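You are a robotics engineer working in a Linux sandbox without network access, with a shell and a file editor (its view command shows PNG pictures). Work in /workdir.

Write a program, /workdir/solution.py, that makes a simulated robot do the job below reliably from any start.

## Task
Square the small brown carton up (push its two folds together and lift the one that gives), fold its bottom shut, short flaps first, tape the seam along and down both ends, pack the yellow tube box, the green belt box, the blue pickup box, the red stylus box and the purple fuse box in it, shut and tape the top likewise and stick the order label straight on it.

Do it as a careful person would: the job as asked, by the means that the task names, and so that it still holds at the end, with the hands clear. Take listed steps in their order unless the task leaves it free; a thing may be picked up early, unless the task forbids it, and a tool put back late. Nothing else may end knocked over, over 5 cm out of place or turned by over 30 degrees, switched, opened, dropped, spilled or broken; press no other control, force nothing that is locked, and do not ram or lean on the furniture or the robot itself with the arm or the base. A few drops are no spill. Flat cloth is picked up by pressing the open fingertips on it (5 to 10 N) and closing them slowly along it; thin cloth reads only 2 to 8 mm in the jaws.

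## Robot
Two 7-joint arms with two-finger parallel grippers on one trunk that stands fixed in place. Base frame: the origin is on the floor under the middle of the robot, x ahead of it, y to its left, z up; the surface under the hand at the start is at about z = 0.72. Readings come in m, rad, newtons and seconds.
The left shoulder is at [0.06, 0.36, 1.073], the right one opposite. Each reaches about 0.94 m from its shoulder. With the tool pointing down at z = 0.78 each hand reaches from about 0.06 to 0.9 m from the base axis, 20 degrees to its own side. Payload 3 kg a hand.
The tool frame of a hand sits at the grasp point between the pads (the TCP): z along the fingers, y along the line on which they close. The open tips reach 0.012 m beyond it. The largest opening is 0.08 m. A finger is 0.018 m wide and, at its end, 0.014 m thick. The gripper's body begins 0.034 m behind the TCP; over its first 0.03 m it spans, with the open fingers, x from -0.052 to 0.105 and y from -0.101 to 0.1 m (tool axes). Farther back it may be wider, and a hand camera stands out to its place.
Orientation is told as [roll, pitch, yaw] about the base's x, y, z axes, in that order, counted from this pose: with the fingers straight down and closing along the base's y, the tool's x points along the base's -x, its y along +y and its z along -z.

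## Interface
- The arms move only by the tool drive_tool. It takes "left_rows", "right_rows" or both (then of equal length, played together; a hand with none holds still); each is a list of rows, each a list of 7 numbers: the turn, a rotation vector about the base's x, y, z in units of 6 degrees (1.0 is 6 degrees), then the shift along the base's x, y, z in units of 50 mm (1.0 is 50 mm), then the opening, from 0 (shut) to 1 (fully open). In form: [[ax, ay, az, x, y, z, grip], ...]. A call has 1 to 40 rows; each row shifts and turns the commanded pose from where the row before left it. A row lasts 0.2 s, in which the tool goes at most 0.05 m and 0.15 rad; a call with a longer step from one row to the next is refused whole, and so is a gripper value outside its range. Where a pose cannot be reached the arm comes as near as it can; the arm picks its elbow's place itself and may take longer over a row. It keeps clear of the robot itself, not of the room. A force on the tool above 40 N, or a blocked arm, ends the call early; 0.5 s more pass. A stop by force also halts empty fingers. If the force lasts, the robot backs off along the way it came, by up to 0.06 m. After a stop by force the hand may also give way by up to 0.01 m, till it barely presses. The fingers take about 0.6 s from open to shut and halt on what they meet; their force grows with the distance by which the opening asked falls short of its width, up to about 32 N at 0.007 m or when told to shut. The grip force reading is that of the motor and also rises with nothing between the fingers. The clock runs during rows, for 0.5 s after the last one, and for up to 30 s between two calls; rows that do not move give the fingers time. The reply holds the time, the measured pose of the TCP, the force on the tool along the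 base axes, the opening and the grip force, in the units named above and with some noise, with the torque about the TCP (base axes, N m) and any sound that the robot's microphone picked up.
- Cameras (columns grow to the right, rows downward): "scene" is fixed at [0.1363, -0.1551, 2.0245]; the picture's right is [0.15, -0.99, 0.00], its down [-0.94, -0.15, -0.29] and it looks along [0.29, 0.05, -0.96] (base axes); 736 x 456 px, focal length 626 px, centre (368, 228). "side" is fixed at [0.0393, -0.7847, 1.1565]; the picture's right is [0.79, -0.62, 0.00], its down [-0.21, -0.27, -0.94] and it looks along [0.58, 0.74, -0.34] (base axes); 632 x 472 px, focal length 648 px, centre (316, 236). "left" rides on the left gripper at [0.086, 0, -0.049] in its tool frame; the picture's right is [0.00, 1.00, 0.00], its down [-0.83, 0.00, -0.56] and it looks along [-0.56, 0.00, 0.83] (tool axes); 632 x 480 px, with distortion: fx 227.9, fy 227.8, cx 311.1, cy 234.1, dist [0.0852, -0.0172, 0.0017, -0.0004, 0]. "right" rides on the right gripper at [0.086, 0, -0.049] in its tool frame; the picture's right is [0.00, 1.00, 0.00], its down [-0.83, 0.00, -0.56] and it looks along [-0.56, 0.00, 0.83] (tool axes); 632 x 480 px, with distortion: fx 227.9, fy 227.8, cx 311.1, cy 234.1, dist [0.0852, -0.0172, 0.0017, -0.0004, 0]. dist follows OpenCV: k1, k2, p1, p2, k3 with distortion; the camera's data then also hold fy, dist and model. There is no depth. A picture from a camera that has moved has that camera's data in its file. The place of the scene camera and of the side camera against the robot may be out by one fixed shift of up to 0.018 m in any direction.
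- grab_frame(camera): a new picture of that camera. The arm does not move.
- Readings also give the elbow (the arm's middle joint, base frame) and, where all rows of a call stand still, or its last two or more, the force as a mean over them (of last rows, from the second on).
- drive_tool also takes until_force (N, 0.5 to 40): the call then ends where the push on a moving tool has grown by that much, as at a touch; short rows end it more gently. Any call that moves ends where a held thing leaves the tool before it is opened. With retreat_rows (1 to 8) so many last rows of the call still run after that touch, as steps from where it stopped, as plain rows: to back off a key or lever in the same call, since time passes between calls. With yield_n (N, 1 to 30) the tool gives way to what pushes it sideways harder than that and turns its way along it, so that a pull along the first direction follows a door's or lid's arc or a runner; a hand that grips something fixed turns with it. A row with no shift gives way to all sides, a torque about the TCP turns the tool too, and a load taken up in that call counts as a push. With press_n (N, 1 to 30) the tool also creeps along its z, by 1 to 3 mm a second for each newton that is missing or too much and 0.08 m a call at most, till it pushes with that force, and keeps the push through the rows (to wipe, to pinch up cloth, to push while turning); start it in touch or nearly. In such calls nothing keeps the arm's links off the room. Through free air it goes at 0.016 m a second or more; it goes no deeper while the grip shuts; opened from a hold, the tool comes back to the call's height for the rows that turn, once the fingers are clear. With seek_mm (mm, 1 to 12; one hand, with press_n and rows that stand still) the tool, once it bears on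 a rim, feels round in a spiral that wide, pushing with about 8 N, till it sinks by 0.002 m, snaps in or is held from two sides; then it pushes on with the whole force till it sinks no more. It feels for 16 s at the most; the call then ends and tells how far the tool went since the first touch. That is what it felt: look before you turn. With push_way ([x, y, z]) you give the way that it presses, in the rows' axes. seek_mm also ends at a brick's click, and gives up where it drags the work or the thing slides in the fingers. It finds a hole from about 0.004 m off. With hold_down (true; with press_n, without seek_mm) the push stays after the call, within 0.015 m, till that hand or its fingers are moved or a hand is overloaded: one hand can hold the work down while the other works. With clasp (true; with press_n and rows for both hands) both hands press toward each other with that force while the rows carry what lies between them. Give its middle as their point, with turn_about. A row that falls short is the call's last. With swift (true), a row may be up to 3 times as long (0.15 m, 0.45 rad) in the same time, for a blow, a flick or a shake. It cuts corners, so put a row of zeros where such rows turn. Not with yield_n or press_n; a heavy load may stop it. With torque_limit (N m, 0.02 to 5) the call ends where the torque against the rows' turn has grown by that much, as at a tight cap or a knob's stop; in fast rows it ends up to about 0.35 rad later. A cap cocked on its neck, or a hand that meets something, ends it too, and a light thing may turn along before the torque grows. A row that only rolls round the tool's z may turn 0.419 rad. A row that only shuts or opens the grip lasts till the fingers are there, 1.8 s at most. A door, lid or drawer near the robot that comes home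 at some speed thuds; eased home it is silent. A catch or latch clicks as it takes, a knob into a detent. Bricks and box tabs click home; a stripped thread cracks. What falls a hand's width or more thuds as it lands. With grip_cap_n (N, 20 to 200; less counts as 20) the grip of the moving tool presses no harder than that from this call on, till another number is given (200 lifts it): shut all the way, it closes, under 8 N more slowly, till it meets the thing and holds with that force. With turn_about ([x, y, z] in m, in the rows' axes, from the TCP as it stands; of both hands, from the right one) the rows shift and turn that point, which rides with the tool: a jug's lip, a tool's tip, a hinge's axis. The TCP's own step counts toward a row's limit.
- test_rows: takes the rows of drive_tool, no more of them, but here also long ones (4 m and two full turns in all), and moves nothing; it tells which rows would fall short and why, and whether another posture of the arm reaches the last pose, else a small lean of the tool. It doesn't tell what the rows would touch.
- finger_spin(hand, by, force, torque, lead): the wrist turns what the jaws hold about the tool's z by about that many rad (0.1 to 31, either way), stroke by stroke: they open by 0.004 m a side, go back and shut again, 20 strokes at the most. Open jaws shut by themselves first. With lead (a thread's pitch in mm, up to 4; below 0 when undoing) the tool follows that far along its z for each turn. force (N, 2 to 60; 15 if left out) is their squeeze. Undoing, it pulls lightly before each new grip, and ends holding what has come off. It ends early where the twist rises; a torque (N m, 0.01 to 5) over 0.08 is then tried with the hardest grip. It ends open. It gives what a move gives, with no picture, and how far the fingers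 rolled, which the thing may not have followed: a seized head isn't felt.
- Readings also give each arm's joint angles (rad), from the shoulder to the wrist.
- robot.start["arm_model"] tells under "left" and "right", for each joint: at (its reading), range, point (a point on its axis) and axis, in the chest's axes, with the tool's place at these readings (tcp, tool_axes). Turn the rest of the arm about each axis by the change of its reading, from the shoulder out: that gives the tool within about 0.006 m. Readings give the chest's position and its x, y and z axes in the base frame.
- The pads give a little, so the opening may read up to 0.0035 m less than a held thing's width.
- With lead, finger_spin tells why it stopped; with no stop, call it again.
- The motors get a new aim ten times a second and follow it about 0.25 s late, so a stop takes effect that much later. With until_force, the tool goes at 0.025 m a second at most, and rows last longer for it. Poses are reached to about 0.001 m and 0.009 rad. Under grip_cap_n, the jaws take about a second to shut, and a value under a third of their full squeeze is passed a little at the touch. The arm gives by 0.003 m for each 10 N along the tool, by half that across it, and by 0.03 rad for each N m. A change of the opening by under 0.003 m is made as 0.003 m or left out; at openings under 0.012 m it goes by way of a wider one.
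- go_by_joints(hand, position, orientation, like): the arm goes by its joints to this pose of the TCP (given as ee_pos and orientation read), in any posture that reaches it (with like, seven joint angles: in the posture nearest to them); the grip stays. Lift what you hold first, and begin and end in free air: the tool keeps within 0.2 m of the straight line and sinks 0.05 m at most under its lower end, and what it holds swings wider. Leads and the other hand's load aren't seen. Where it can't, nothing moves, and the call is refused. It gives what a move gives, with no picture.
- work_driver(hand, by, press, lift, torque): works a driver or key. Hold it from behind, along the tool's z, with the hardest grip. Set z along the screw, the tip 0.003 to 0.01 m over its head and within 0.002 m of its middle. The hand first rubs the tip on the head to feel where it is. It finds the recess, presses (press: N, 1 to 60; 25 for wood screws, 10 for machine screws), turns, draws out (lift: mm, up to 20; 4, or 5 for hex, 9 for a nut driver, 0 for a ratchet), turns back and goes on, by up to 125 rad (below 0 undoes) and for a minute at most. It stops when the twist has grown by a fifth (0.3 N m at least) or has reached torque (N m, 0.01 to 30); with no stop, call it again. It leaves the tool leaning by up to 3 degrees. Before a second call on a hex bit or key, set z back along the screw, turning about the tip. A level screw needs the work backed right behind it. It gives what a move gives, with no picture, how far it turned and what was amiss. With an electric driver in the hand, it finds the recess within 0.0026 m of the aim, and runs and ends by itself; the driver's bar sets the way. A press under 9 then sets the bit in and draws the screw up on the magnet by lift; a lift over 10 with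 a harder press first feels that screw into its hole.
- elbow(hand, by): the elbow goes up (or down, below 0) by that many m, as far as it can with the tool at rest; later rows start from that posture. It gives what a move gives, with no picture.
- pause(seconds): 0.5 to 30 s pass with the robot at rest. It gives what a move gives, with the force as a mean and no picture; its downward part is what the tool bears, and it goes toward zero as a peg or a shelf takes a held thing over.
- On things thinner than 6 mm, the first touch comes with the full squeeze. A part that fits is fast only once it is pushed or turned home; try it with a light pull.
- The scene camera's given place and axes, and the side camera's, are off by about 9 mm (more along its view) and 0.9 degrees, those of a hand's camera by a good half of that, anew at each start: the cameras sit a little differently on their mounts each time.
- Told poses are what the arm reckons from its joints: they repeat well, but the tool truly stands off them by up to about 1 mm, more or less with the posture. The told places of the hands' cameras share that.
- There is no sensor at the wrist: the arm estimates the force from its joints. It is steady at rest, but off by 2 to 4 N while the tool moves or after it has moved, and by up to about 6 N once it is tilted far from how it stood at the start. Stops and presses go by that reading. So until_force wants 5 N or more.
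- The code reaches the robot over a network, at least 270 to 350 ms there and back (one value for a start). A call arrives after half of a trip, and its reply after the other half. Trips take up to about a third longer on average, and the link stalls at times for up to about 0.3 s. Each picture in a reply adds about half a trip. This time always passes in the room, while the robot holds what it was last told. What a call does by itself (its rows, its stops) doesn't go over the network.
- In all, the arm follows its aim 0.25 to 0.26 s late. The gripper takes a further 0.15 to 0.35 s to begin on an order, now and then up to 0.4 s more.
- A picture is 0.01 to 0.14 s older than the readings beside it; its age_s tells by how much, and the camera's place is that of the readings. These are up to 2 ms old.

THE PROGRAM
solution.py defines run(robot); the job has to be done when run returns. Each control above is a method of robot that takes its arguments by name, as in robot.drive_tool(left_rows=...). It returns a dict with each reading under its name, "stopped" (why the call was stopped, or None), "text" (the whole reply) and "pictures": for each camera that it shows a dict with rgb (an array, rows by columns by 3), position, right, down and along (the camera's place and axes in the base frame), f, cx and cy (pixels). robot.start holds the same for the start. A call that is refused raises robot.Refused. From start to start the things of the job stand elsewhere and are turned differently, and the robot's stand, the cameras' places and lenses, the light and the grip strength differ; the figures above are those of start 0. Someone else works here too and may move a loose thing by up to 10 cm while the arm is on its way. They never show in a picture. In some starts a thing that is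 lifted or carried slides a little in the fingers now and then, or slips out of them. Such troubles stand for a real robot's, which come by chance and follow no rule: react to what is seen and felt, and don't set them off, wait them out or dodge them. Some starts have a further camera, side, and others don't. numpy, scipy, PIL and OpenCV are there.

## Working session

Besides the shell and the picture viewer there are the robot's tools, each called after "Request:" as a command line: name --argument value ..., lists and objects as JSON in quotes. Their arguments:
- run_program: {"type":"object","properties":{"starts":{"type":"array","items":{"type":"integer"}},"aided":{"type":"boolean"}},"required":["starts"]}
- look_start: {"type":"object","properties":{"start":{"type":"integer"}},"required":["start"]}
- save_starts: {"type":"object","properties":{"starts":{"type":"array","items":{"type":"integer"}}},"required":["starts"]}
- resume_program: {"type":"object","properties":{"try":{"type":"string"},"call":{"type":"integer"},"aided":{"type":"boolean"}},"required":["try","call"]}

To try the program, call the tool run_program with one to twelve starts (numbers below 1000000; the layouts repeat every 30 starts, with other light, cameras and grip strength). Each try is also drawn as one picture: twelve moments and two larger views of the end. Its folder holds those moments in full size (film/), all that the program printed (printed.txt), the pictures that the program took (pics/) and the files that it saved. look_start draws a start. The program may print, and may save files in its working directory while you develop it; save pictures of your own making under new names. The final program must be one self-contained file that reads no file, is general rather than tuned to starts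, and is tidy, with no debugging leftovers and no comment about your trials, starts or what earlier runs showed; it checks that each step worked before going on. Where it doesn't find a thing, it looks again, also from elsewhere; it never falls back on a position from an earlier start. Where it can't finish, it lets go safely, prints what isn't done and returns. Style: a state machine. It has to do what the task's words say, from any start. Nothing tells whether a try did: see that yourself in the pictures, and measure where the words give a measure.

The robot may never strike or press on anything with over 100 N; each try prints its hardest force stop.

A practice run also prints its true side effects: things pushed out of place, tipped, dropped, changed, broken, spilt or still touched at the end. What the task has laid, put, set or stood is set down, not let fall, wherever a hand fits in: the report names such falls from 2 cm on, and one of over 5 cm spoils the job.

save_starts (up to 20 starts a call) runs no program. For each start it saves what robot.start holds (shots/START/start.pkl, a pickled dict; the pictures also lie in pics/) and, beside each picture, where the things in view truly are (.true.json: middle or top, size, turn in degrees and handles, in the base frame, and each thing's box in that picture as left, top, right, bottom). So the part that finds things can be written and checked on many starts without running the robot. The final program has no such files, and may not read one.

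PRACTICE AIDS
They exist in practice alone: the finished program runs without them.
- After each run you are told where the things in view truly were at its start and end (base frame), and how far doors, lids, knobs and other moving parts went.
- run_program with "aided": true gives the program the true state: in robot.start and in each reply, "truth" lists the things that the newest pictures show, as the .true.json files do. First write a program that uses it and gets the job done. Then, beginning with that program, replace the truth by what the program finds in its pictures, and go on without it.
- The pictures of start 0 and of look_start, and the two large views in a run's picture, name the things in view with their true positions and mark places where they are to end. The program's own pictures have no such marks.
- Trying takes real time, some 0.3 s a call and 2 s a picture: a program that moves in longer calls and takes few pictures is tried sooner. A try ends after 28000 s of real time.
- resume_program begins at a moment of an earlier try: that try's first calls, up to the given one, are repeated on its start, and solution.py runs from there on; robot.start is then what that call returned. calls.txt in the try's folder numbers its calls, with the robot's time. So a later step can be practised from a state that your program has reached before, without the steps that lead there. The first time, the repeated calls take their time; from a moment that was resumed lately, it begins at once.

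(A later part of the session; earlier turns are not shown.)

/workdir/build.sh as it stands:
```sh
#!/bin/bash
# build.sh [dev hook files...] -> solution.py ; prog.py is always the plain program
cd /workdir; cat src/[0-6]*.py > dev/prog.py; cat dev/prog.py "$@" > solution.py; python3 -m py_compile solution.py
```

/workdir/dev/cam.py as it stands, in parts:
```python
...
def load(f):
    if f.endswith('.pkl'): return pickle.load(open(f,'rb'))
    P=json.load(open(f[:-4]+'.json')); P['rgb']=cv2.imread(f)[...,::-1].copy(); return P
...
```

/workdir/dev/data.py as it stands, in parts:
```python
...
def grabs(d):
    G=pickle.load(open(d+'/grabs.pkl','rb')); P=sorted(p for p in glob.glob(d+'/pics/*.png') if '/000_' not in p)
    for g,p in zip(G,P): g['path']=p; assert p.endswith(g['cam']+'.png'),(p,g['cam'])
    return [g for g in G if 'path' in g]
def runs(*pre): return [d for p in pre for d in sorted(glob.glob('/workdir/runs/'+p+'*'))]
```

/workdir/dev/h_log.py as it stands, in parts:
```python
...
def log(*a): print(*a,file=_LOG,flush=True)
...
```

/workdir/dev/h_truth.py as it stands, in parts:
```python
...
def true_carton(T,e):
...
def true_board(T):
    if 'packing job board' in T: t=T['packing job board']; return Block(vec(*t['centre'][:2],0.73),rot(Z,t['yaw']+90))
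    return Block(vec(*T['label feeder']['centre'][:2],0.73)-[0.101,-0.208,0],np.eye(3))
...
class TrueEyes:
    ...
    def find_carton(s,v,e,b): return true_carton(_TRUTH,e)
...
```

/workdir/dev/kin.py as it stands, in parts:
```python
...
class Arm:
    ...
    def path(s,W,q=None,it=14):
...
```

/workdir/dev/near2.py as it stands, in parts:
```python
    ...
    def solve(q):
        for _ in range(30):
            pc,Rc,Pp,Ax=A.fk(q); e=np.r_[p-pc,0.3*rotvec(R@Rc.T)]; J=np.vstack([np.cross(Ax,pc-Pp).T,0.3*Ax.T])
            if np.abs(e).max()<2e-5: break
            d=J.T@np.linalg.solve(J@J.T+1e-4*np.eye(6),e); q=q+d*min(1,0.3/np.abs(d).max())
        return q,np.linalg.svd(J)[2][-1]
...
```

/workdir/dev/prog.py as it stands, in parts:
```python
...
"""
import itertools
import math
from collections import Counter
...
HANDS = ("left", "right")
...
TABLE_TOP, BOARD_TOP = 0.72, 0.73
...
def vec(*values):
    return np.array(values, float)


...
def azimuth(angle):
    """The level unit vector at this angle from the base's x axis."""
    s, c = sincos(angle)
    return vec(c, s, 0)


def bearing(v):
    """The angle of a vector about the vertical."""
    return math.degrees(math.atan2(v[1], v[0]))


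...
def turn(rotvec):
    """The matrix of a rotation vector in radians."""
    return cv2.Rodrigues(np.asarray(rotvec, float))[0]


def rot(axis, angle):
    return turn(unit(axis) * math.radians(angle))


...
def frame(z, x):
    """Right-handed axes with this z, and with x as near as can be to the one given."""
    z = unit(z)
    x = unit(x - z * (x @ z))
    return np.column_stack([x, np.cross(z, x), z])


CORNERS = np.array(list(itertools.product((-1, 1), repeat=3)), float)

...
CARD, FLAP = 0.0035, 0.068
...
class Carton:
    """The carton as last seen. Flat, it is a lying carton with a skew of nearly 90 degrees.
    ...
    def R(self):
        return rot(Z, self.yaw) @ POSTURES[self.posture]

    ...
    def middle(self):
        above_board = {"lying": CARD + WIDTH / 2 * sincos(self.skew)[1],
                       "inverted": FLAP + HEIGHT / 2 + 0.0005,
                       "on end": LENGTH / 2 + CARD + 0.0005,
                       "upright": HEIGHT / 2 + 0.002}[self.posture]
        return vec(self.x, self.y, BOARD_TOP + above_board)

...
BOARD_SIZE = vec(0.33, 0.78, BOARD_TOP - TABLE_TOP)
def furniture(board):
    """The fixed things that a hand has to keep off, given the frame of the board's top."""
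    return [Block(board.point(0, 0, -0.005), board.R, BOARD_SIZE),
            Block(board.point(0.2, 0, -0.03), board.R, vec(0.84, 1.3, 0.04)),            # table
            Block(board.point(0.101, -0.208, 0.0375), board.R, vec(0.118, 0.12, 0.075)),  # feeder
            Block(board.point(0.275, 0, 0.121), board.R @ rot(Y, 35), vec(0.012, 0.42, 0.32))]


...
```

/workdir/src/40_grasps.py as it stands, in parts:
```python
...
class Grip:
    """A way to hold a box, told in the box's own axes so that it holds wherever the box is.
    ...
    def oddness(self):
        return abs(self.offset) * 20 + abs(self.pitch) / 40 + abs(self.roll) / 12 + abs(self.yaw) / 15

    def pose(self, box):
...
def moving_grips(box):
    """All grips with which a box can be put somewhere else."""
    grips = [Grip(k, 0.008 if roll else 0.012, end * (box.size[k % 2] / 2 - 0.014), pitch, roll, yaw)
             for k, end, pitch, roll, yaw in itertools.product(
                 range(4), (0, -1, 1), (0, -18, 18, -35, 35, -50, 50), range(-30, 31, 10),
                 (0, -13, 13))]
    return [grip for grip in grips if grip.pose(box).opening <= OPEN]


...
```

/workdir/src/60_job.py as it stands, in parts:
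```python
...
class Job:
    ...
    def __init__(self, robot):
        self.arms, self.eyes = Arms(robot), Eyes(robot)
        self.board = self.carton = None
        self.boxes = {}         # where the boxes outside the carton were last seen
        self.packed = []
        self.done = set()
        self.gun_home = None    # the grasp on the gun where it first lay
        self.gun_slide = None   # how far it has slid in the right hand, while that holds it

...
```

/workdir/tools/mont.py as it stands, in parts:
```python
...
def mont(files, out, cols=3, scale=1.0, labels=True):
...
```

View /workdir/v/a.png

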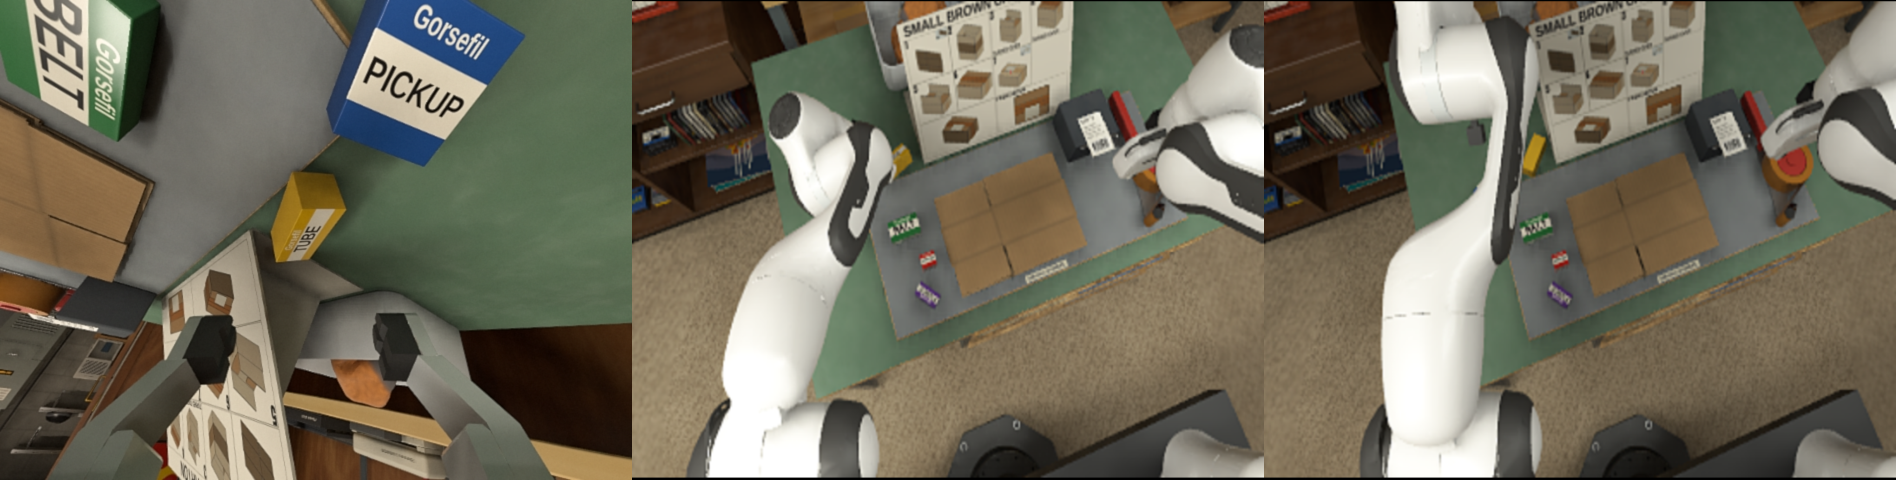

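```bash
cd /workdir; python3 - <<'E'
p='src/40_grasps.py'; s=open(p).read()
s=s.replace('''    grips = [Grip(k, 0.008 if roll else 0.012, end * (box.size[k % 2] / 2 - 0.014), pitch, roll, yaw)
             for k, end, pitch, roll, yaw in itertools.product(
                 range(4), (0, -1, 1), (0, -18, 18, -35, 35, -50, 50), range(-30, 31, 10),
                 (0, -13, 13))]''','''    grips = [Grip(k, depth, end * (box.size[k % 2] / 2 - 0.014), pitch, roll, yaw)
             for k, depth, end, pitch, roll, yaw in itertools.product(
                 range(4), (0.014, 0.009), (0, -1, 1), (0, -18, 18, -35, 35, -50, 50),
                 range(-30, 31, 10), (0, -13, 13))]''')
s=s.replace('''        return abs(self.offset) * 20 + abs(self.pitch) / 40 + abs(self.roll) / 12 + abs(self.yaw) / 15
''','''        return (abs(self.offset) * 20 - self.depth * 120 + abs(self.pitch) / 40 + abs(self.roll) / 12
                + abs(self.yaw) / 15)
''')
open(p,'w').write(s)
import sys,glob,cv2
sys.path.insert(0,'.')
from tools.mont import mont
from dev.data import *
ims=[]
for r in ('061_start3','061_start6'):
    G=[g for g in grabs('runs/'+r) if g['state']=='survey' and g['cam']!='scene']
    ims+=[cv2.resize(cv2.imread(g['path']),None,fx=0.62,fy=0.62,interpolation=cv2.INTER_AREA) for g in G]
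print({k:v for k,v in pic(G[0]['path']).items() if k!='rgb'})
mont(ims,'v/a.png',4)
import collections
c=collections.Counter()
for d in runs('05','06'):
    try: G=grabs(d)
    except Exception as e: continue
    for g in G:
        if g['cam']!='scene': c[g['state'],g['carton'] and g['carton'][1]['posture']]+=1
print(c)
E
```

```text
{'position': [0.3551, 0.142, 1.1091], 'right': [0.0011, 1.0, -0.0003], 'down': [0.8271, -0.0008, 0.562], 'along': [0.562, -0.0009, -0.8271], 'f': 227.9, 'cx': 311.1, 'cy': 234.1, 'fy': 227.8, 'dist': [0.0852, -0.0172, 0.0017, -0.0004, 0], 'model': 'radial', 'age_s': 0.028}
Counter({('survey', None): 210, ('pack', 'upright'): 131, ('assess', 'inverted'): 114, ('assess', 'lying'): 102, ('assess', 'upright'): 86, ('tape', 'inverted'): 50, ('inspect_tape', 'inverted'): 36, ('fold_long', 'inverted'): 33, ('clear', 'lying'): 18, ('tape', 'upright'): 16, ('fold_long', 'upright'): 13, ('tape', 'lying'): 12, ('square', 'lying'): 6, ('inspect_tape', 'upright'): 6, ('label', 'upright'): 5, ('survey', 'lying'): 5, ('inspect_label', 'upright'): 4, ('tip_over', 'inverted'): 2, ('stand', 'lying'): 2})
```

View /workdir/v/a.png

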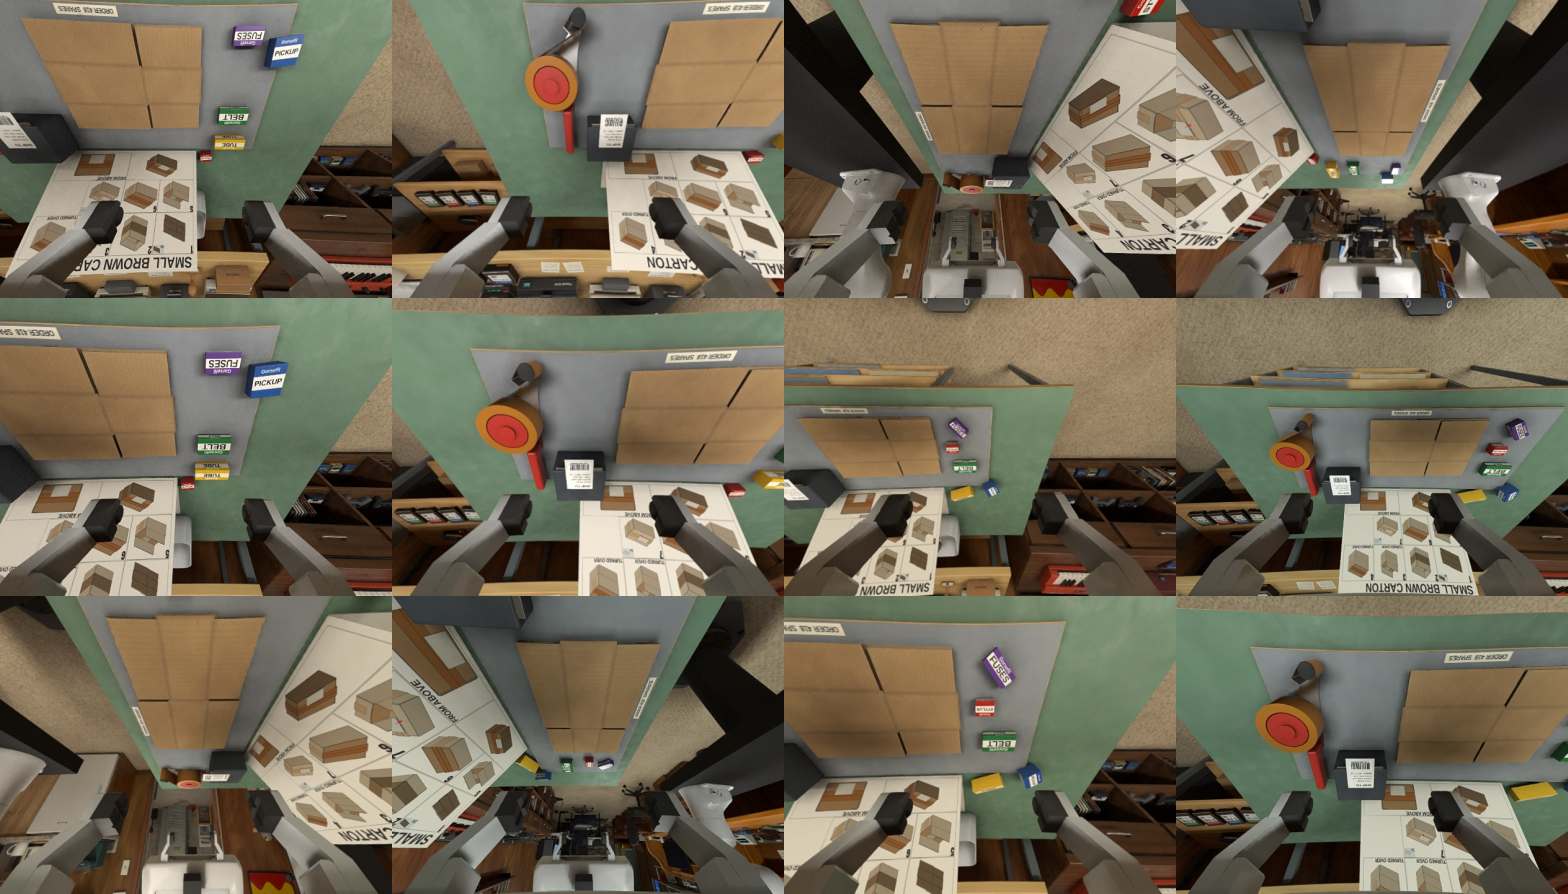

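```bash
cd /workdir; python3 - <<'E'
p='src/00_head.py'; s=open(p).read()
s=s.replace("import itertools\n","import functools\nimport itertools\n")
a=s.index('CORNERS = ')
s=s[:a]+'''def ramp(value, low, high):
    return np.clip((value - low) / (high - low), 0, 1)


CORNERS = np.array(list(itertools.product((-1, 1), repeat=3)), float)


@functools.lru_cache(maxsize=None)
def cuboid_edges(size):
    """Spots along the edges of a cuboid, each with its tangent and the normals of its two faces."""
    spots = []
    for k, s, t in itertools.product(range(3), (-1, 1), (-1, 1)):
        along, first, second = np.roll(np.eye(3), -k, axis=0) * vec(1, s, t)[:, None]
        count = min(40, int(size[k] / 0.005))
        spots += [((first + second + along * share) * size / 2, along, first, second)
                  for share in np.linspace(-1, 1, count + 2)[1:-1]]
    return np.array(spots)


@dataclass
class Block:
    """A cuboid, or just a frame: middle, axes (as columns) and edge lengths."""
    p: np.ndarray
    R: np.ndarray
    size: np.ndarray = None

    def point(self, x, y, z):
        return self.p + self.R @ vec(x, y, z)

    def part(self, middle, size):
        return Block(self.point(*middle), self.R, vec(*size))

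    def corners(self):
        return self.p + (CORNERS * self.size / 2) @ self.R.T

    def edges(self):
        spots = cuboid_edges(tuple(self.size)) @ self.R.T
        spots[:, 0] += self.p
        return spots

    def distance(self, points):
        """Distance of each point from the surface, negative inside."""
        d = np.abs((points - self.p) @ self.R) - self.size / 2
        return np.linalg.norm(np.maximum(d, 0), axis=-1) + np.minimum(d.max(axis=-1), 0)

    def entry(self, eye, points):
        """Where rays from an eye enter the block: 1 at their points, infinite if they miss it."""
        start, way = (eye - self.p) @ self.R, (points - eye) @ self.R + 1e-12
        near, far = (-self.size / 2 - start) / way, (self.size / 2 - start) / way
        enter, leave = np.minimum(near, far).max(axis=-1), np.maximum(near, far).min(axis=-1)
        return np.where((0 < enter) & (enter < leave), enter, np.inf)


class Disc(Block):
    """A flat round face in its frame's x-y plane, as wide as its block."""

    def edges(self):
        spokes = [azimuth(angle) for angle in range(0, 360, 6)]
        spots = np.array([(out * self.size[0] / 2, np.cross(Z, out), Z + out / 99, out / 99 - Z)
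                          for out in spokes]) @ self.R.T
        spots[:, 0] += self.p
        return spots

    def entry(self, eye, points):
        return np.full(len(points), np.inf)


'''
open(p,'w').write(s)
E
cat > src/25_fit.py <<'E'
# ------------------------------------------------------------------------- fitting to pictures

@dataclass
class View:
    """A picture from a hand's camera."""
    hand: str
    p: np.ndarray           # the camera's place
    R: np.ndarray           # its axes: right, down, along
    lens: np.ndarray        # its matrix
    bend: np.ndarray        # and its distortion
    light: np.ndarray       # log of the green channel
    warm: np.ndarray        # log of red over green; 0 on the grey board
    yellow: np.ndarray      # log of green over blue; 0 on the grey board
    screens: list           # blocks that hide what is behind them

    def corrected(self, mount=np.zeros(6), cast=np.zeros(2)):
        """The view with an error of the camera's mount or a colour cast taken out."""
        view = replace(self, p=self.p + self.R @ mount[:3], R=self.R @ turn(mount[3:]))
        if cast.any():
            view.warm, view.yellow = self.warm - float(cast[0]), self.yellow - float(cast[1])
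        return view

    def project(self, points):
        x, y, z = np.moveaxis((points - self.p) @ self.R, -1, 0)
        x, y = x / np.maximum(z, 0.005), y / np.maximum(z, 0.005)
        k1, k2, p1, p2, k3 = self.bend
        r = np.minimum(x * x + y * y, 3.5)
        gain = 1 + r * (k1 + r * (k2 + r * k3)) + 2 * (p1 * y + p2 * x)
        return np.stack([x * gain + p2 * r, y * gain + p1 * r, np.ones_like(x)], -1) @ self.lens[:2].T

    def ground(self, pixel, z):
        """The point at a height that a pixel shows."""
        x, y = cv2.undistortPoints(vec(*pixel).reshape(1, 1, 2), self.lens, self.bend).ravel()
        ray = self.R @ vec(x, y, 1)
        return self.p + ray * (z - self.p[2]) / min(ray[2], -0.05)

    def shows(self, points, solids=()):
        """Which points are in the picture and hidden neither by a screen nor by these solids."""
        pixels = self.project(points)
        shown = ((points - self.p) @ self.R[:, 2] > 0.015) & (pixels > 4).all(axis=-1)
        shown &= (pixels < vec(*self.light.shape[::-1]) - 5).all(axis=-1)
        for block in [*self.screens, *solids]:
            shown &= block.entry(self.p, points) > 0.995
        return shown


def sample(image, pixels):
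    """The values of an image at some pixels."""
    spots = np.clip(pixels, -1, 9999).astype(np.float32).reshape(-1, 2)
    width = 1000
    padded = np.resize(spots, (len(spots) // width + 1, width, 2))
    values = cv2.remap(image, padded, None, cv2.INTER_LINEAR, borderMode=cv2.BORDER_REPLICATE)
    return values.ravel()[:len(spots)].reshape(pixels.shape[:-1])


def edge_spots(solids):
    return np.vstack([solid.edges() for solid in solids])


def contours(view, solids, behind=(), free=True):
    """The visible spots of edges at which solids turn away from the camera.

    Returns their numbers, their pixels and their outward normals in the picture. If free, only
    those count that stand against the background and not against another solid.
    """
    points, tangents, first, second = edge_spots(solids).transpose(1, 0, 2)
    rays = points - view.p
    chosen = np.flatnonzero((rays * first).sum(1) * (rays * second).sum(1) < 0)
    points, tangents = points[chosen], tangents[chosen]
    outward = np.cross(rays[chosen], tangents)
    outward *= (np.sign((outward * (first + second)[chosen]).sum(1))
                / np.linalg.norm(outward, axis=1))[:, None]
    beside = points + outward * (0.005 if free else 0.001)
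    keep = view.shows(beside, () if free else [*solids, *behind])
    for solid in [*solids, *behind] * free:
        keep &= np.isinf(solid.entry(view.p, beside))
    pixels = view.project(points[keep])
    along = view.project(points[keep] + tangents[keep] * 0.0005) - pixels
    normals = along[:, ::-1] * vec(1, -1) / np.linalg.norm(along, axis=1, keepdims=True)
    side = np.sign((normals * (view.project(beside[keep]) - pixels)).sum(1))
    return chosen[keep], pixels, normals * side[:, None]


def steps(mask, pixels, normals, reach):
    """How far outward from each pixel a mask falls off most clearly, and by how much."""
    width = int(np.clip(reach // 3, 2, 6))
    offsets = np.arange(-reach - width - 1, reach + width + 2)
    profile = sample(mask, pixels[:, None] + normals[:, None] * offsets[:, None])
    inner = slice(width, len(offsets) - width)
    fall = sum(np.roll(profile, k, 1) - np.roll(profile, -k, 1)
               for k in range(1, width + 1))[:, inner] / width
    offsets = offsets[inner]
    best = 1 + np.argmax((fall * np.exp(-(offsets / (1.5 * reach)) ** 2))[:, 1:-1], axis=1)
    before, peak, after = (fall[np.arange(len(best)), best + k] for k in (-1, 0, 1))
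    shift = np.clip((after - before) / np.maximum(2 * (2 * peak - before - after), 1e-3), -1, 1)
    return offsets[best] + shift, np.maximum(peak, 0)


def fit(scene, start, spread, reaches=(24, 16, 10, 6, 4, 3, 2)):
    """Find the numbers for which the outlines of some solids lie on the borders of masks.

    scene(numbers) lists (view, mask, solids); spread tells how far each number may be from its
    start. Returns the numbers and the share of the outlines that the masks bear out.
    """
    start, spread = np.asarray(start, float), np.asarray(spread, float)
    change, support = np.zeros(len(start)), 0.0
    for reach in reaches:
        sights = scene(start + change * spread)
        found = [contours(view, solids) for view, _, solids in sights]
        offsets, weights = np.hstack([steps(mask, pixels, normals, reach) for (_, mask, _), (
            _, pixels, normals) in zip(sights, found)])
        if len(offsets) < 12:
            return start, 0.0

        def shifts(other):
            return np.hstack([
                ((view.project(edge_spots(solids)[chosen, 0]) - pixels) * normals).sum(1)
                for (view, _, solids), (chosen, pixels, normals) in zip(scene(other), found)])

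        slopes = np.column_stack([shifts(start + (change + nudge) * spread) / 0.01
                                  for nudge in np.eye(len(start)) * 0.01])
        step, scale = np.zeros(len(start)), max(0.7, reach / 4)
        for tolerance in (4 * scale, 2 * scale, scale, scale):
            trust = weights ** 2 / (1 + ((slopes @ step - offsets) / tolerance) ** 2) ** 2
            weighted = slopes.T * trust / (2 * scale) ** 2
            step = np.linalg.solve(weighted @ slopes + np.eye(len(start)), weighted @ offsets - change)
        change += step
        support = np.mean(ramp(weights, 0.1, 0.4) * ramp(np.abs(slopes @ step - offsets), 2.5, 1.2))
    return start + change * spread, support


E
cat > dev/vis.py <<'E'
"""Replays recorded pictures through the program's Eyes."""
import sys,os,pickle,time,glob; sys.path.insert(0,'/workdir')
from dev.data import *
exec(open('/workdir/dev/prog.py').read()); exec(open('/workdir/dev/h_truth.py').read().split('class TrueEyes')[0])
def unflat(o):
    if isinstance(o,tuple) and len(o)==2 and o[0] in ('Block','Carton','Pose'): return globals()[o[0]](**{k:unflat(v) for k,v in o[1].items()})
    if isinstance(o,dict): return {k:unflat(v) for k,v in o.items()}
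    return o
class Replay:
    def __init__(s): s.robot=s; s.g={}
    def grab_frame(s,camera): return {'pictures':{camera:pic(s.g[camera]['path'])}}
    def pose(s,h): return unflat(next(iter(s.g.values()))['aim'])[h]
    def width(s,h): return s.pose(h).opening or 0.02
def look(eyes,gs):
    eyes.arms.g={g['cam']:g for g in gs}; return eyes.look(*[g['cam'] for g in gs])
def groups(d):
    out=[]
    for g in grabs(d):
        if g['cam']=='scene': continue
        if out and len(out[-1])==1 and g['n']==out[-1][0]['n']+1 and g['cam']!=out[-1][0]['cam']: out[-1].append(g)
        else: out.append([g])
    return out
def surveyed(*pre):
    for d in runs(*(pre or ('05','06','07','08'))):
        try: G=groups(d)
        except Exception: continue
        if len(G)>=3 and all(g[0]['state']=='survey' and len(g)==2 for g in G[:3]): yield d,G
def calibrated(d,G,fresh=False):
    f='/workdir/k/cal_'+d.split('/')[-1]+'.pkl'; e=Eyes(Replay())
    if fresh or not os.path.exists(f):
        v=look(e,G[0]); b0=e.find_board(v); v+=look(e,G[1])+look(e,G[2]); b,c=e.calibrate(v,b0)
        pickle.dump((e.mounts,e.casts,vars(b0),vars(b),c and vars(c)),open(f,'wb'))
    e.mounts,e.casts,b0,b,c=pickle.load(open(f,'rb'))
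    return e,Block(**b0),Block(**b),c and Carton(**c)
def draw(view,g,solids,color=(0,255,255),free=True,im=None,scale=1):
    if im is None: im=cv2.resize(cv2.imread(g['path']),None,fx=scale,fy=scale,interpolation=cv2.INTER_CUBIC)
    for p in contours(view,solids,free=free)[1]: cv2.circle(im,tuple(((p+0.5)*scale*8).astype(int).tolist()),6,color,-1,cv2.LINE_AA,3)
    return im
from tools.mont import mont
E
python3 - <<'E'
p='/workdir/src/20_things.py'; s=open(p).read()
print(repr(s[-200:]))
E
cat > src/30_eyes.py <<'E'
# ---------------------------------------------------------------------------------------- eyes

MOUNT_SPREAD = [0.004] * 3 + [0.007] * 3


def hand_blocks(pose, opening):
    """The parts of a hand, a little too large."""
    hand = Block(pose.p, pose.R)
    return ([hand.part((0, side * (opening / 2 + 0.015), -0.011), (0.022, 0.034, 0.05))
             for side in (1, -1)]
            + [hand.part((0, 0, -0.085), (0.056, 0.21, 0.104)),
               hand.part((0.093, 0, -0.06), (0.04, 0.04, 0.04)),
               hand.part((0, 0, -0.2), (0.1, 0.1, 0.14))])


def card_mask(view):
    return np.minimum(ramp(view.warm, 0.03, 0.21), ramp(view.yellow, 0.07, 0.3))


def table_mask(view):
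    return ramp(view.yellow - view.warm, 0.12, 0.32) * (view.warm < 0)


def level_frame(x, y, yaw, z=BOARD_TOP):
    return Block(vec(x, y, z), rot(Z, yaw))


def plan(views, masks, middle, half, z, pitch):
    """A map of masks on a level plane, rows along x: their sum and how many views show each cell."""
    xs, ys = (np.arange(-h, h + pitch / 2, pitch) for h in half)
    points = np.stack(np.broadcast_arrays(middle[0] + xs[:, None], middle[1] + ys, z), -1)
    shown = [view.shows(points) for view in views]
    total = sum(sample(mask, view.project(points)) * seen
                for view, mask, seen in zip(views, masks, shown))
    return points, total, sum(shown)


class Eyes:
    """Finds things with the two hand cameras."""

    def __init__(self, arms):
        self.arms = arms
        self.mounts = {hand: np.zeros(6) for hand in HANDS}
        self.casts = {hand: np.zeros(2) for hand in HANDS}

    def look(self, *hands):
        screens = [block for hand in HANDS
                   for block in hand_blocks(self.arms.pose(hand), self.arms.width(hand))]
        views = []
        for hand in hands:
            picture = self.arms.robot.grab_frame(camera=hand)["pictures"][hand]
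            smooth = cv2.GaussianBlur(np.asarray(picture["rgb"], np.float32), (0, 0), 0.7)
            red, green, blue = cv2.split(np.log(smooth + 4))
            lens = np.array([[picture["f"], 0, picture["cx"]],
                             [0, picture.get("fy", picture["f"]), picture["cy"]], [0, 0, 1]])
            axes = frame(vec(*picture["along"]), vec(*picture["right"]))
            view = View(hand, vec(*picture["position"]), axes, lens,
                        vec(*picture.get("dist", [0] * 5)), green, red - green, green - blue, screens)
            views.append(view.corrected(self.mounts[hand], self.casts[hand]))
        return views

    def find_board(self, views):
        """Roughly: the board is a patch that is not green, with green table all round it."""
        masks = [ramp(-view.warm, 0.07, 0.13) * (view.yellow > 0.1) for view in views]
        points, total, count = plan(views, masks, (0.55, -0.1), (0.5, 0.8), BOARD_TOP, 0.005)
        green = np.where(count > 0, total / np.maximum(count, 1) - 0.5, 0).astype(np.float32)
        cells = np.stack(np.meshgrid(np.arange(-60, 61), np.arange(-95, 96), [0], indexing="ij"), -1)
        best, board = 0.25, None
        for yaw in range(-24, 25, 2):
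            gap = Block(np.zeros(3), rot(Z, yaw), BOARD_SIZE + Z).distance(cells[:, :, 0] * 0.005)
            kernel = (np.sign(gap) * (np.abs(gap) < 0.02)).astype(np.float32)
            match = cv2.filter2D(green, -1, 2 * kernel / np.abs(kernel).sum(),
                                 borderType=cv2.BORDER_CONSTANT)
            if match.max() > best:
                best = match.max()
                board = level_frame(*points.reshape(-1, 3)[match.argmax(), :2], yaw)
        return board

    def calibrate(self, views, board):
        """Find the cameras' errors, the board and the carton, so that all views agree on them."""
        spots = np.array([board.point(x, y, 0) for x in np.linspace(-0.15, 0.15, 30)
                          for y in np.linspace(-0.37, 0.37, 70)])
        for hand in HANDS:
            tints = np.hstack([[sample(channel, view.project(spots[view.shows(spots)]))
                                for channel in (view.warm, view.yellow)]
                               for view in views if view.hand == hand])
            cast = np.zeros(2)
            for limit in (0.22, 0.12, 0.08):
                cast = np.median(tints[:, np.hypot(*(tints.T - cast).T) < limit], axis=1)
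            self.casts[hand] = self.casts[hand] + cast
            views[:] = [view.corrected(cast=cast * (view.hand == hand)) for view in views]
        carton = self.find_flat_carton(views, board)
        boards, cards = [1 - table_mask(view) for view in views], [card_mask(view) for view in views]

        def remounted(n):
            return [view.corrected(n[:6] if view.hand == "left" else n[6:12]) for view in views]

        def scene(n):
            slab = furniture(level_frame(*n[12:15]))[:1]
            panels = replace(carton, x=n[15], y=n[16], yaw=n[17]).panels()
            return ([(view, mask, slab) for view, mask in zip(remounted(n), boards)]
                    + [(view, mask, panels) for view, mask in zip(remounted(n), cards)])

        start = [0] * 12 + [*board.p[:2], bearing(board.R[:, 0]), carton.x, carton.y, carton.yaw]
        n, support = fit(scene, start, MOUNT_SPREAD * 2 + [0.02, 0.02, 3] * 2, (14, 10, 6, 4, 3, 2, 2))
        self.support = support
        views[:] = remounted(n)
        self.mounts = {"left": self.mounts["left"] + n[:6], "right": self.mounts["right"] + n[6:12]}
        return level_frame(*n[12:15]), replace(carton, x=n[15], y=n[16], yaw=n[17])

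    def find_flat_carton(self, views, board):
        points, total, count = plan(views, [card_mask(view) for view in views], board.p, (0.3, 0.4),
                                    BOARD_TOP + 0.007, 0.005)
        card = np.where(count > 0, total / np.maximum(count, 1) - 0.5, 0).astype(np.float32)
        match = cv2.blur(card, (67, 44))
        x, y, _ = points.reshape(-1, 3)[match.argmax()]
        return Carton("lying", x, y, 0, 88)


E
sed -i 's/self.arms, self.eyes = Arms(robot), Eyes(robot)/self.arms = Arms(robot)\n        self.eyes = Eyes(self.arms)/' src/60_job.py; ./build.sh; cat > dev/v_cal.py <<'E'
exec(open('/workdir/dev/vis.py').read())
E=[]
for d,G in list(surveyed(*sys.argv[1:])):
    t=time.time(); e,b0,b,c=calibrated(d,G,True); T=G[2][1]['truth']; tb=true_board(T); tc=true_carton(T,None)
    r=[*((b0.p-tb.p)[:2]*1000),*((b.p-tb.p)[:2]*1000),bearing(b.R[:,0])-bearing(tb.R[:,0]),(c.x-tc.x)*1000,(c.y-tc.y)*1000,c.yaw-tc.yaw]; E.append(r)
    print(d.split('/')[-1].ljust(12),' '.join('%5.1f'%v for v in r),'s%.2f'%e.support,*[np.r_[np.round(m[:3]*1000),np.round(np.degrees(m[3:]),1)] for m in e.mounts.values()],'%.0fs'%(time.time()-t))
print(np.round(np.mean(E,0),1),np.round(np.std(E,0),1))
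E
python3 dev/v_cal.py 061 057
```

```text
'ble\n            Block(board.point(0.101, -0.208, 0.0375), board.R, vec(0.118, 0.12, 0.075)),  # feeder\n            Block(board.point(0.275, 0, 0.121), board.R @ rot(Y, 35), vec(0.012, 0.42, 0.32))]\n\n\n'Traceback (most recent call last):
  File "/workdir/dev/v_cal.py", line 4, in <module>
    t=time.time(); e,b0,b,c=calibrated(d,G,True); T=G[2][1]['truth']; tb=true_board(T); tc=true_carton(T,None)
                            ~~~~~~~~~~^^^^^^^^^^
  File "<string>", line 32, in calibrated
NotADirectoryError: [Errno 20] Not a directory: '/workdir/k/cal_061_start1.pkl'
```

```bash
cd /workdir; mkdir -p cal; sed -i "s#/workdir/k/cal_#/workdir/cal/#" dev/vis.py; python3 dev/v_cal.py 061 057
```

```text
061_start1    -5.0  -5.0  -1.4   0.9   0.1  -0.7  -0.3  -0.0 s0.84 [ 3.  -2.  -3.  -0.1  0.1 -0.1] [ -2.   -2.  -10.    0.4   0.2   0.1] 1s
061_start17   -3.0   4.0  -1.1   0.4   0.1  -0.3  -0.6   0.0 s0.85 [-3.  -4.  -4.  -0.2  0.  -0.2] [-4.  -2.  -9.  -0.2  0.5  0.4] 1s
061_start23   -5.0   0.0  -0.9  -0.4  -0.1  -0.1  -0.9  -0.1 s0.82 [ 2.  -2.   9.  -0.1  0.3 -0.3] [ 0.   0.   9.  -0.3 -0.1  0.5] 1s
061_start3    -5.0  -5.0  -0.8  -0.3  -0.0  -0.1  -1.0  -0.0 s0.80 [ 6.  -4.   3.  -0.4  0.4 -0.2] [-3.  -2.   2.  -0.5 -0.4 -0.2] 1s
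061_start4    -5.0   0.0  -1.7  -1.3  -0.3  -0.2  -0.8  -0.2 s0.81 [3.  2.  1.  0.  0.1 0.3] [ -1.    1.  -12.    0.1  -0.3   0.7] 1s
061_start58   -5.0   0.0  -0.8   0.0  -0.4   0.3  -1.0  -0.4 s0.84 [ 3.  -1.  -8.  -0.3 -0.3  0.5] [-3.   1.   7.   0.3 -0.2 -0. ] 1s
061_start6    -5.0  -5.0  -1.1   0.5  -0.1  -0.3  -0.5  -0.2 s0.85 [ 4.   1.   4.  -0.1  0.2  0.5] [-3.   1.  -0.   0.4  0.6 -0.1] 1s
057_start1    -5.0  -5.0  -1.4   1.0   0.1  -0.6  -0.2  -0.0 s0.84 [ 3.  -2.  -3.  -0.1  0.1 -0.1] [ -2.   -3.  -10.    0.4   0.2   0.1] 1s
057_start12   -7.0  -6.0  -0.9  -0.9   0.1   0.7  -0.9   0.1 s0.85 [-0.  -0.  -0.  -0.4  0.6 -0.3] [ 4.   3.  10.   0.2 -0.2 -0.1] 1s
057_start18    0.0   0.0  -0.1   0.9   0.1   0.7  -0.1   0.1 s0.80 [-0.  -0.  -8.  -0.1  0.3  0.2] [-0.  -1.  -4.   0.1  0.3  0.7] 1s
057_start26   -5.0   5.0  -0.7   0.2  -0.0   0.1  -0.5  -0.1 s0.82 [-6.   5.  -4.   0.2 -0.4 -0. ] [-2.  -1.  -2.  -0.1 -0.1  0.2] 1s
057_start3    -5.0   0.0  -1.0   0.0   0.0  -0.3  -0.8   0.0 s0.79 [ 6.  -4.   3.  -0.3  0.4 -0.2] [-3.  -3.   2.  -0.5 -0.3 -0.2] 1s
057_start6    -5.0  -5.0  -1.1   0.5  -0.1  -0.3  -0.6  -0.2 s0.85 [ 4.   1.   4.  -0.2  0.2  0.5] [-3.   1.  -0.   0.4  0.6 -0.1] 1s
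[-4.6 -1.7 -1.   0.1 -0.  -0.1 -0.6 -0.1] [1.5 3.6 0.4 0.7 0.2 0.4 0.3 0.1]
```

```bash
cd /workdir; python3 - <<'E'
p='src/30_eyes.py'; s=open(p).read()
s=s.replace("MOUNT_SPREAD = [0.004] * 3 + [0.007] * 3","MOUNT_SPREAD = [0.004, 0.004, 0.008, 0.007, 0.007, 0.007]")
s=s.replace('''class Eyes:
''','''def coverage(view, mask, points):
    """How much more of a mask than of its background lies within the hull of some points."""
    hull = cv2.convexHull(np.clip(view.project(points), -999, 9999).astype(np.float32) / 4)
    small = mask[::4, ::4]
    inside = cv2.fillConvexPoly(np.zeros(small.shape, np.uint8), hull.round().astype(np.int32), 1)
    return (small[inside > 0] - 0.5).sum()


def flap_evidence(views, masks, carton, k):
    """How well the pictures show the edges of one flap, and card between them."""
    panels = carton.panels()
    flap = panels.pop(3 * k + 1)
    face = np.array([flap.point(x * flap.size[0], 0, z * FLAP)
                     for x in np.linspace(-0.4, 0.4, 9) for z in (-0.1, 0.15, 0.4)])
    evidence = 0.0
    for view, mask in zip(views, masks):
        _, pixels, normals = contours(view, [flap], panels, free=False)
        spots = pixels[:, None] + normals[:, None] * np.arange(-3, 4)[:, None]
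        profiles = np.array([sample(c, spots) for c in (view.light, view.warm, view.yellow)])
        jumps = np.abs(profiles[..., 2:] - profiles[..., :-2]).sum(axis=0).max(axis=-1)
        evidence += (ramp(jumps, 0.06, 0.25) - 0.5).sum()
        evidence += (sample(mask, view.project(face[view.shows(face, panels)])) - 1).sum()
    return evidence


def fit_carton(views, masks, guess, reaches):
    """The carton that fits best near a guess, and the support for it."""
    def carton(n):
        return Carton(guess.posture, *n[:4], tuple(n[4:]))

    def scene(n):
        panels = carton(n).panels()
        return [(view, mask, panels) for view, mask in zip(views, masks)]

    spread = [10] + [0.1] * 4 if guess.posture == "lying" else [1.5] + [4] * 4
    numbers, support = fit(scene, [guess.x, guess.y, guess.yaw, guess.skew, *guess.flaps],
                           [0.02, 0.02, 8] + spread, reaches)
    return carton(numbers), support


def with_flaps_seen(views, masks, carton):
    """The carton with each flap at the angle that the pictures bear out best."""
    flaps = list(carton.flaps)
    for k in (2, 3, 0, 1):
        if k < 2 and min(flaps[2:]) > 70:       # hidden under the long flaps
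            flaps[k] = 90
            continue

        def evidence(angle):
            turned = replace(carton, flaps=(*flaps[:k], angle, *flaps[k + 1:]))
            return flap_evidence(views, masks, turned, k) - min(8, abs(angle - flaps[k]) / 3)

        flaps[k] = max(range(-102 if k >= 2 else -30, 94, 3), key=evidence)
    return replace(carton, flaps=tuple(flaps))


def measure_carton(views, masks, guess):
    carton, support = fit_carton(views, masks, guess, (30, 20, 12, 8, 5, 3))
    if carton.posture in ("inverted", "upright"):
        carton = with_flaps_seen(views, masks, carton)
    return fit_carton(views, masks, carton, (6, 4, 3, 2))


class Eyes:
''')
s=s.replace('''    def find_flat_carton''','''    def find_carton(self, views, expected, board):
        masks = [card_mask(view) for view in views]
        carton, self.support = measure_carton(views, masks, expected)
        return carton

    def find_flat_carton''')
open(p,'w').write(s)
E
./build.sh; cat > dev/v_cart.py <<'E'
exec(open('/workdir/dev/vis.py').read())
from multiprocessing import Pool
cv2.setNumThreads(1)
def one(a):
    d,G=a; e,_,b,c=calibrated(d,G); out=[]
    for gs in G[3:]:
        g=gs[-1]; st=g['state']
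        if not (st in('assess','fold_long','inspect_tape','inspect_label') or (st=='pack' and len(gs)==2)): continue
        ex=unflat(g['carton']); tc=true_carton(g['truth'],ex); t=time.time(); c=e.find_carton(look(e,gs),ex,b); t=time.time()-t
        name=d.split('/')[-1].replace('start','')+':'+gs[0]['path'].split('/')[-1][:3]
        if c is None: out.append((name,st,tc,None,0,None,t,ex)); continue
        out.append((name,st,tc,c,e.support,np.r_[(c.x-tc.x)*1000,(c.y-tc.y)*1000,c.yaw-tc.yaw,c.skew-tc.skew,np.subtract(c.flaps,tc.flaps)],t,ex))
    return out
with Pool(2) as P: R=sum(P.map(one,list(surveyed(*sys.argv[1:]))),[])
pickle.dump(R,open('/tmp/cart.pkl','wb'))
import collections; K=collections.defaultdict(list); n=0
for name,st,tc,c,s,err,t,ex in R:
    if c is None or c.posture!=tc.posture or np.abs(err[:2]).max()>3 or np.abs(err[2:4]).max()>2.5 or np.abs(err[4:]).max()>8 or s<0.6:
        n+=1
        if n<=int(os.environ.get('N',30)): print(name,st[:8],tc.posture[:3],c and c.posture[:3],'sk%.0f'%tc.skew,np.round(tc.flaps).astype(int),'s%.2f'%s,c and np.round(err).astype(int),'off %.0f'%(1000*math.hypot(ex.x-tc.x,ex.y-tc.y)))
    else: K[st[:9],tc.posture].append(np.r_[err,s])
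for k,v in K.items(): print(k,len(v),'mean',np.round(np.mean(v,0)[:4],1),'sd',np.round(np.std(v,0)[:8],1),'smin %.2f'%np.min(v,0)[-1])
print(n,'bad of',len(R),'time %.1f'%np.mean([r[6] for r in R]))
E
export OMP_NUM_THREADS=1; time python3 dev/v_cart.py 061 057
```

```text
061_17:075 fold_lon inv inv sk2 [90 90 90 90] s0.92 [ -1   0   0   0  -6  -4  -3 -61] off 2
061_17:102 inspect_ inv inv sk2 [90 90 90 90] s0.70 [  0  -1   1   2 -37  -2  -2 -21] off 1
061_17:198 pack upr upr sk-2 [  1   0 -83 -83] s0.54 [  0   0   0   0   2   1 148   1] off 0
061_17:276 inspect_ upr upr sk-2 [90 90 90 90] s0.74 [ -1   0   0   0  -1  -5   1 -11] off 1
061_3:101 inspect_ inv inv sk3 [90 90 90 90] s0.62 [   1   -1    1    1  -34 -117    3 -105] off 1
061_3:246 fold_lon upr upr sk-3 [90 90 90 90] s0.81 [  -1    0    0    0  -39   -5   -1 -185] off 20
061_3:279 fold_lon upr upr sk-3 [90 90 10 90] s0.46 [ 0 -1 -1  0  0 -3  0  1] off 19
061_4:070 fold_lon inv inv sk3 [90 90 90 90] s0.85 [ -1   1  -1  -1  -4  -2   0 -70] off 0
061_4:271 inspect_ upr upr sk-3 [90 90 90 90] s0.73 [ 0  0  0 -1 -2 -2  3 -9] off 1
061_58:071 fold_lon inv inv sk3 [90 90 90 90] s0.84 [ 5  1 -1  3  0  0 -3  0] off 1
061_58:091 fold_lon inv inv sk3 [90 90 53 90] s0.52 [ 0  1  0  0  0  0 34  0] off 11
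061_58:104 fold_lon inv inv sk3 [90 90 90 90] s0.73 [ 0  3 -1 -1  0 -1 -3  0] off 12
061_58:120 fold_lon inv inv sk3 [90 89 53 87] s0.57 [ 1  2  1  1 -4 -5 15 -4] off 11
061_6:090 inspect_ inv inv sk3 [90 90 90 90] s0.61 [ -1  -1   0   1 -33  -8   1 -78] off 0
057_1:067 assess inv inv sk2 [88 88 52 52] s0.73 [-1  1 -1  0  5 -8  2  4] off 1
057_1:074 fold_lon inv inv sk2 [90 90 90 90] s0.88 [  0   2   0   0  -4  -4   0 -49] off 9
057_26:076 inspect_ inv inv sk3 [90 90 90 90] s0.75 [  1   0   0   1   0  -1   2 -22] off 3
057_26:164 pack upr upr sk-3 [  0   0 -82 -81] s0.54 [  0   0   0  -1   2   1 175   0] off 0
057_26:180 pack upr upr sk-3 [  0   0 -82 -81] s0.56 [ -1  -1  -1  -1   3   1 142   0] off 0
057_26:196 pack upr upr sk-3 [  0   0 -82 -81] s0.62 [ -1  -1   0  -1   2   1 123   0] off 0
057_3:231 assess upr upr sk-3 [88 88 32 32] s0.06 [30 39 50  0  2  2 49 61] off 83
057_6:025 assess lyi lyi sk2 [0 0 0 0] s0.03 [ 1 23  0 89  0  0  0  0] off 23
('assess', 'lying') 21 mean [ 0.4 -0.4 -0.3  0.1] sd [0.4 0.6 0.3 0.5 0.  0.  0.  0. ] smin 0.74
('assess', 'inverted') 27 mean [-0.6  0.  -0.4 -0.1] sd [0.7 1.  0.6 0.4 2.  2.5 1.6 1. ] smin 0.70
('fold_long', 'inverted') 9 mean [-1.   0.8 -0.2 -0.4] sd [0.6 0.8 0.2 0.3 0.  0.7 0.7 0.2] smin 0.84
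('inspect_t', 'inverted') 5 mean [ 0.  -0.6  0.2  1.3] sd [0.3 0.7 0.4 0.2 1.2 0.9 2.5 1.9] smin 0.64
('assess', 'upright') 42 mean [ 0.1 -0.2 -0.   0.1] sd [0.7 0.6 0.2 0.4 1.3 0.9 1.9 0.9] smin 0.73
('pack', 'upright') 29 mean [-1.1 -1.  -0.5 -0.9] sd [1.  0.8 0.4 0.4 1.3 0.5 1.8 0.8] smin 0.68
('fold_long', 'upright') 9 mean [-0.2 -0.1 -0.1 -0.1] sd [0.7 0.4 0.3 0.3 0.6 1.3 2.1 1.3] smin 0.68
('inspect_t', 'upright') 3 mean [ 0.5 -0.6  0.2  1.4] sd [0.7 0.4 0.1 0.4 0.5 0.6 0.8 0.5] smin 0.71
22 bad of 167 time 0.8
real	1m14.729s
user	2m8.040s
sys	0m1.086s
```

```bash
cd /workdir; cat > dev/v_show.py <<'E'
exec(open('/workdir/dev/vis.py').read())
ims=[]
for a in sys.argv[1:]:
    r,n=a.split(':'); d,G=next(surveyed(r.replace('_','_start')+'/'*0)) if 0 else [x for x in surveyed(r[:3]) if x[0].endswith('start'+r[4:])][0]
    e,_,b,c=calibrated(d,G); gs=[x for x in G if x[0]['path'].split('/')[-1][:3]==n][0]; ex=unflat(gs[-1]['carton']); V=look(e,gs); c=e.find_carton(V,ex,b) or ex
    for v,g in zip(V,gs):
        im=draw(v,g,c.panels(),scale=1.5); u,w=(v.project(c.middle)*1.5).astype(int); u=np.clip(u,220,728); w=np.clip(w,190,530)
        im=np.clip(im[w-190:w+190,u-220:u+220]*1.2,0,255).astype(np.uint8); cv2.putText(im,a+' '+str(np.round(c.flaps).astype(int)),(3,14),0,0.5,(0,255,0),1); ims.append(im)
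mont(ims,'/workdir/v/a.png',4)
E
python3 dev/v_show.py 061_17:075 061_58:091 061_3:101 061_58:071 061_58:120 061_17:198
```

```text
(no output)
```

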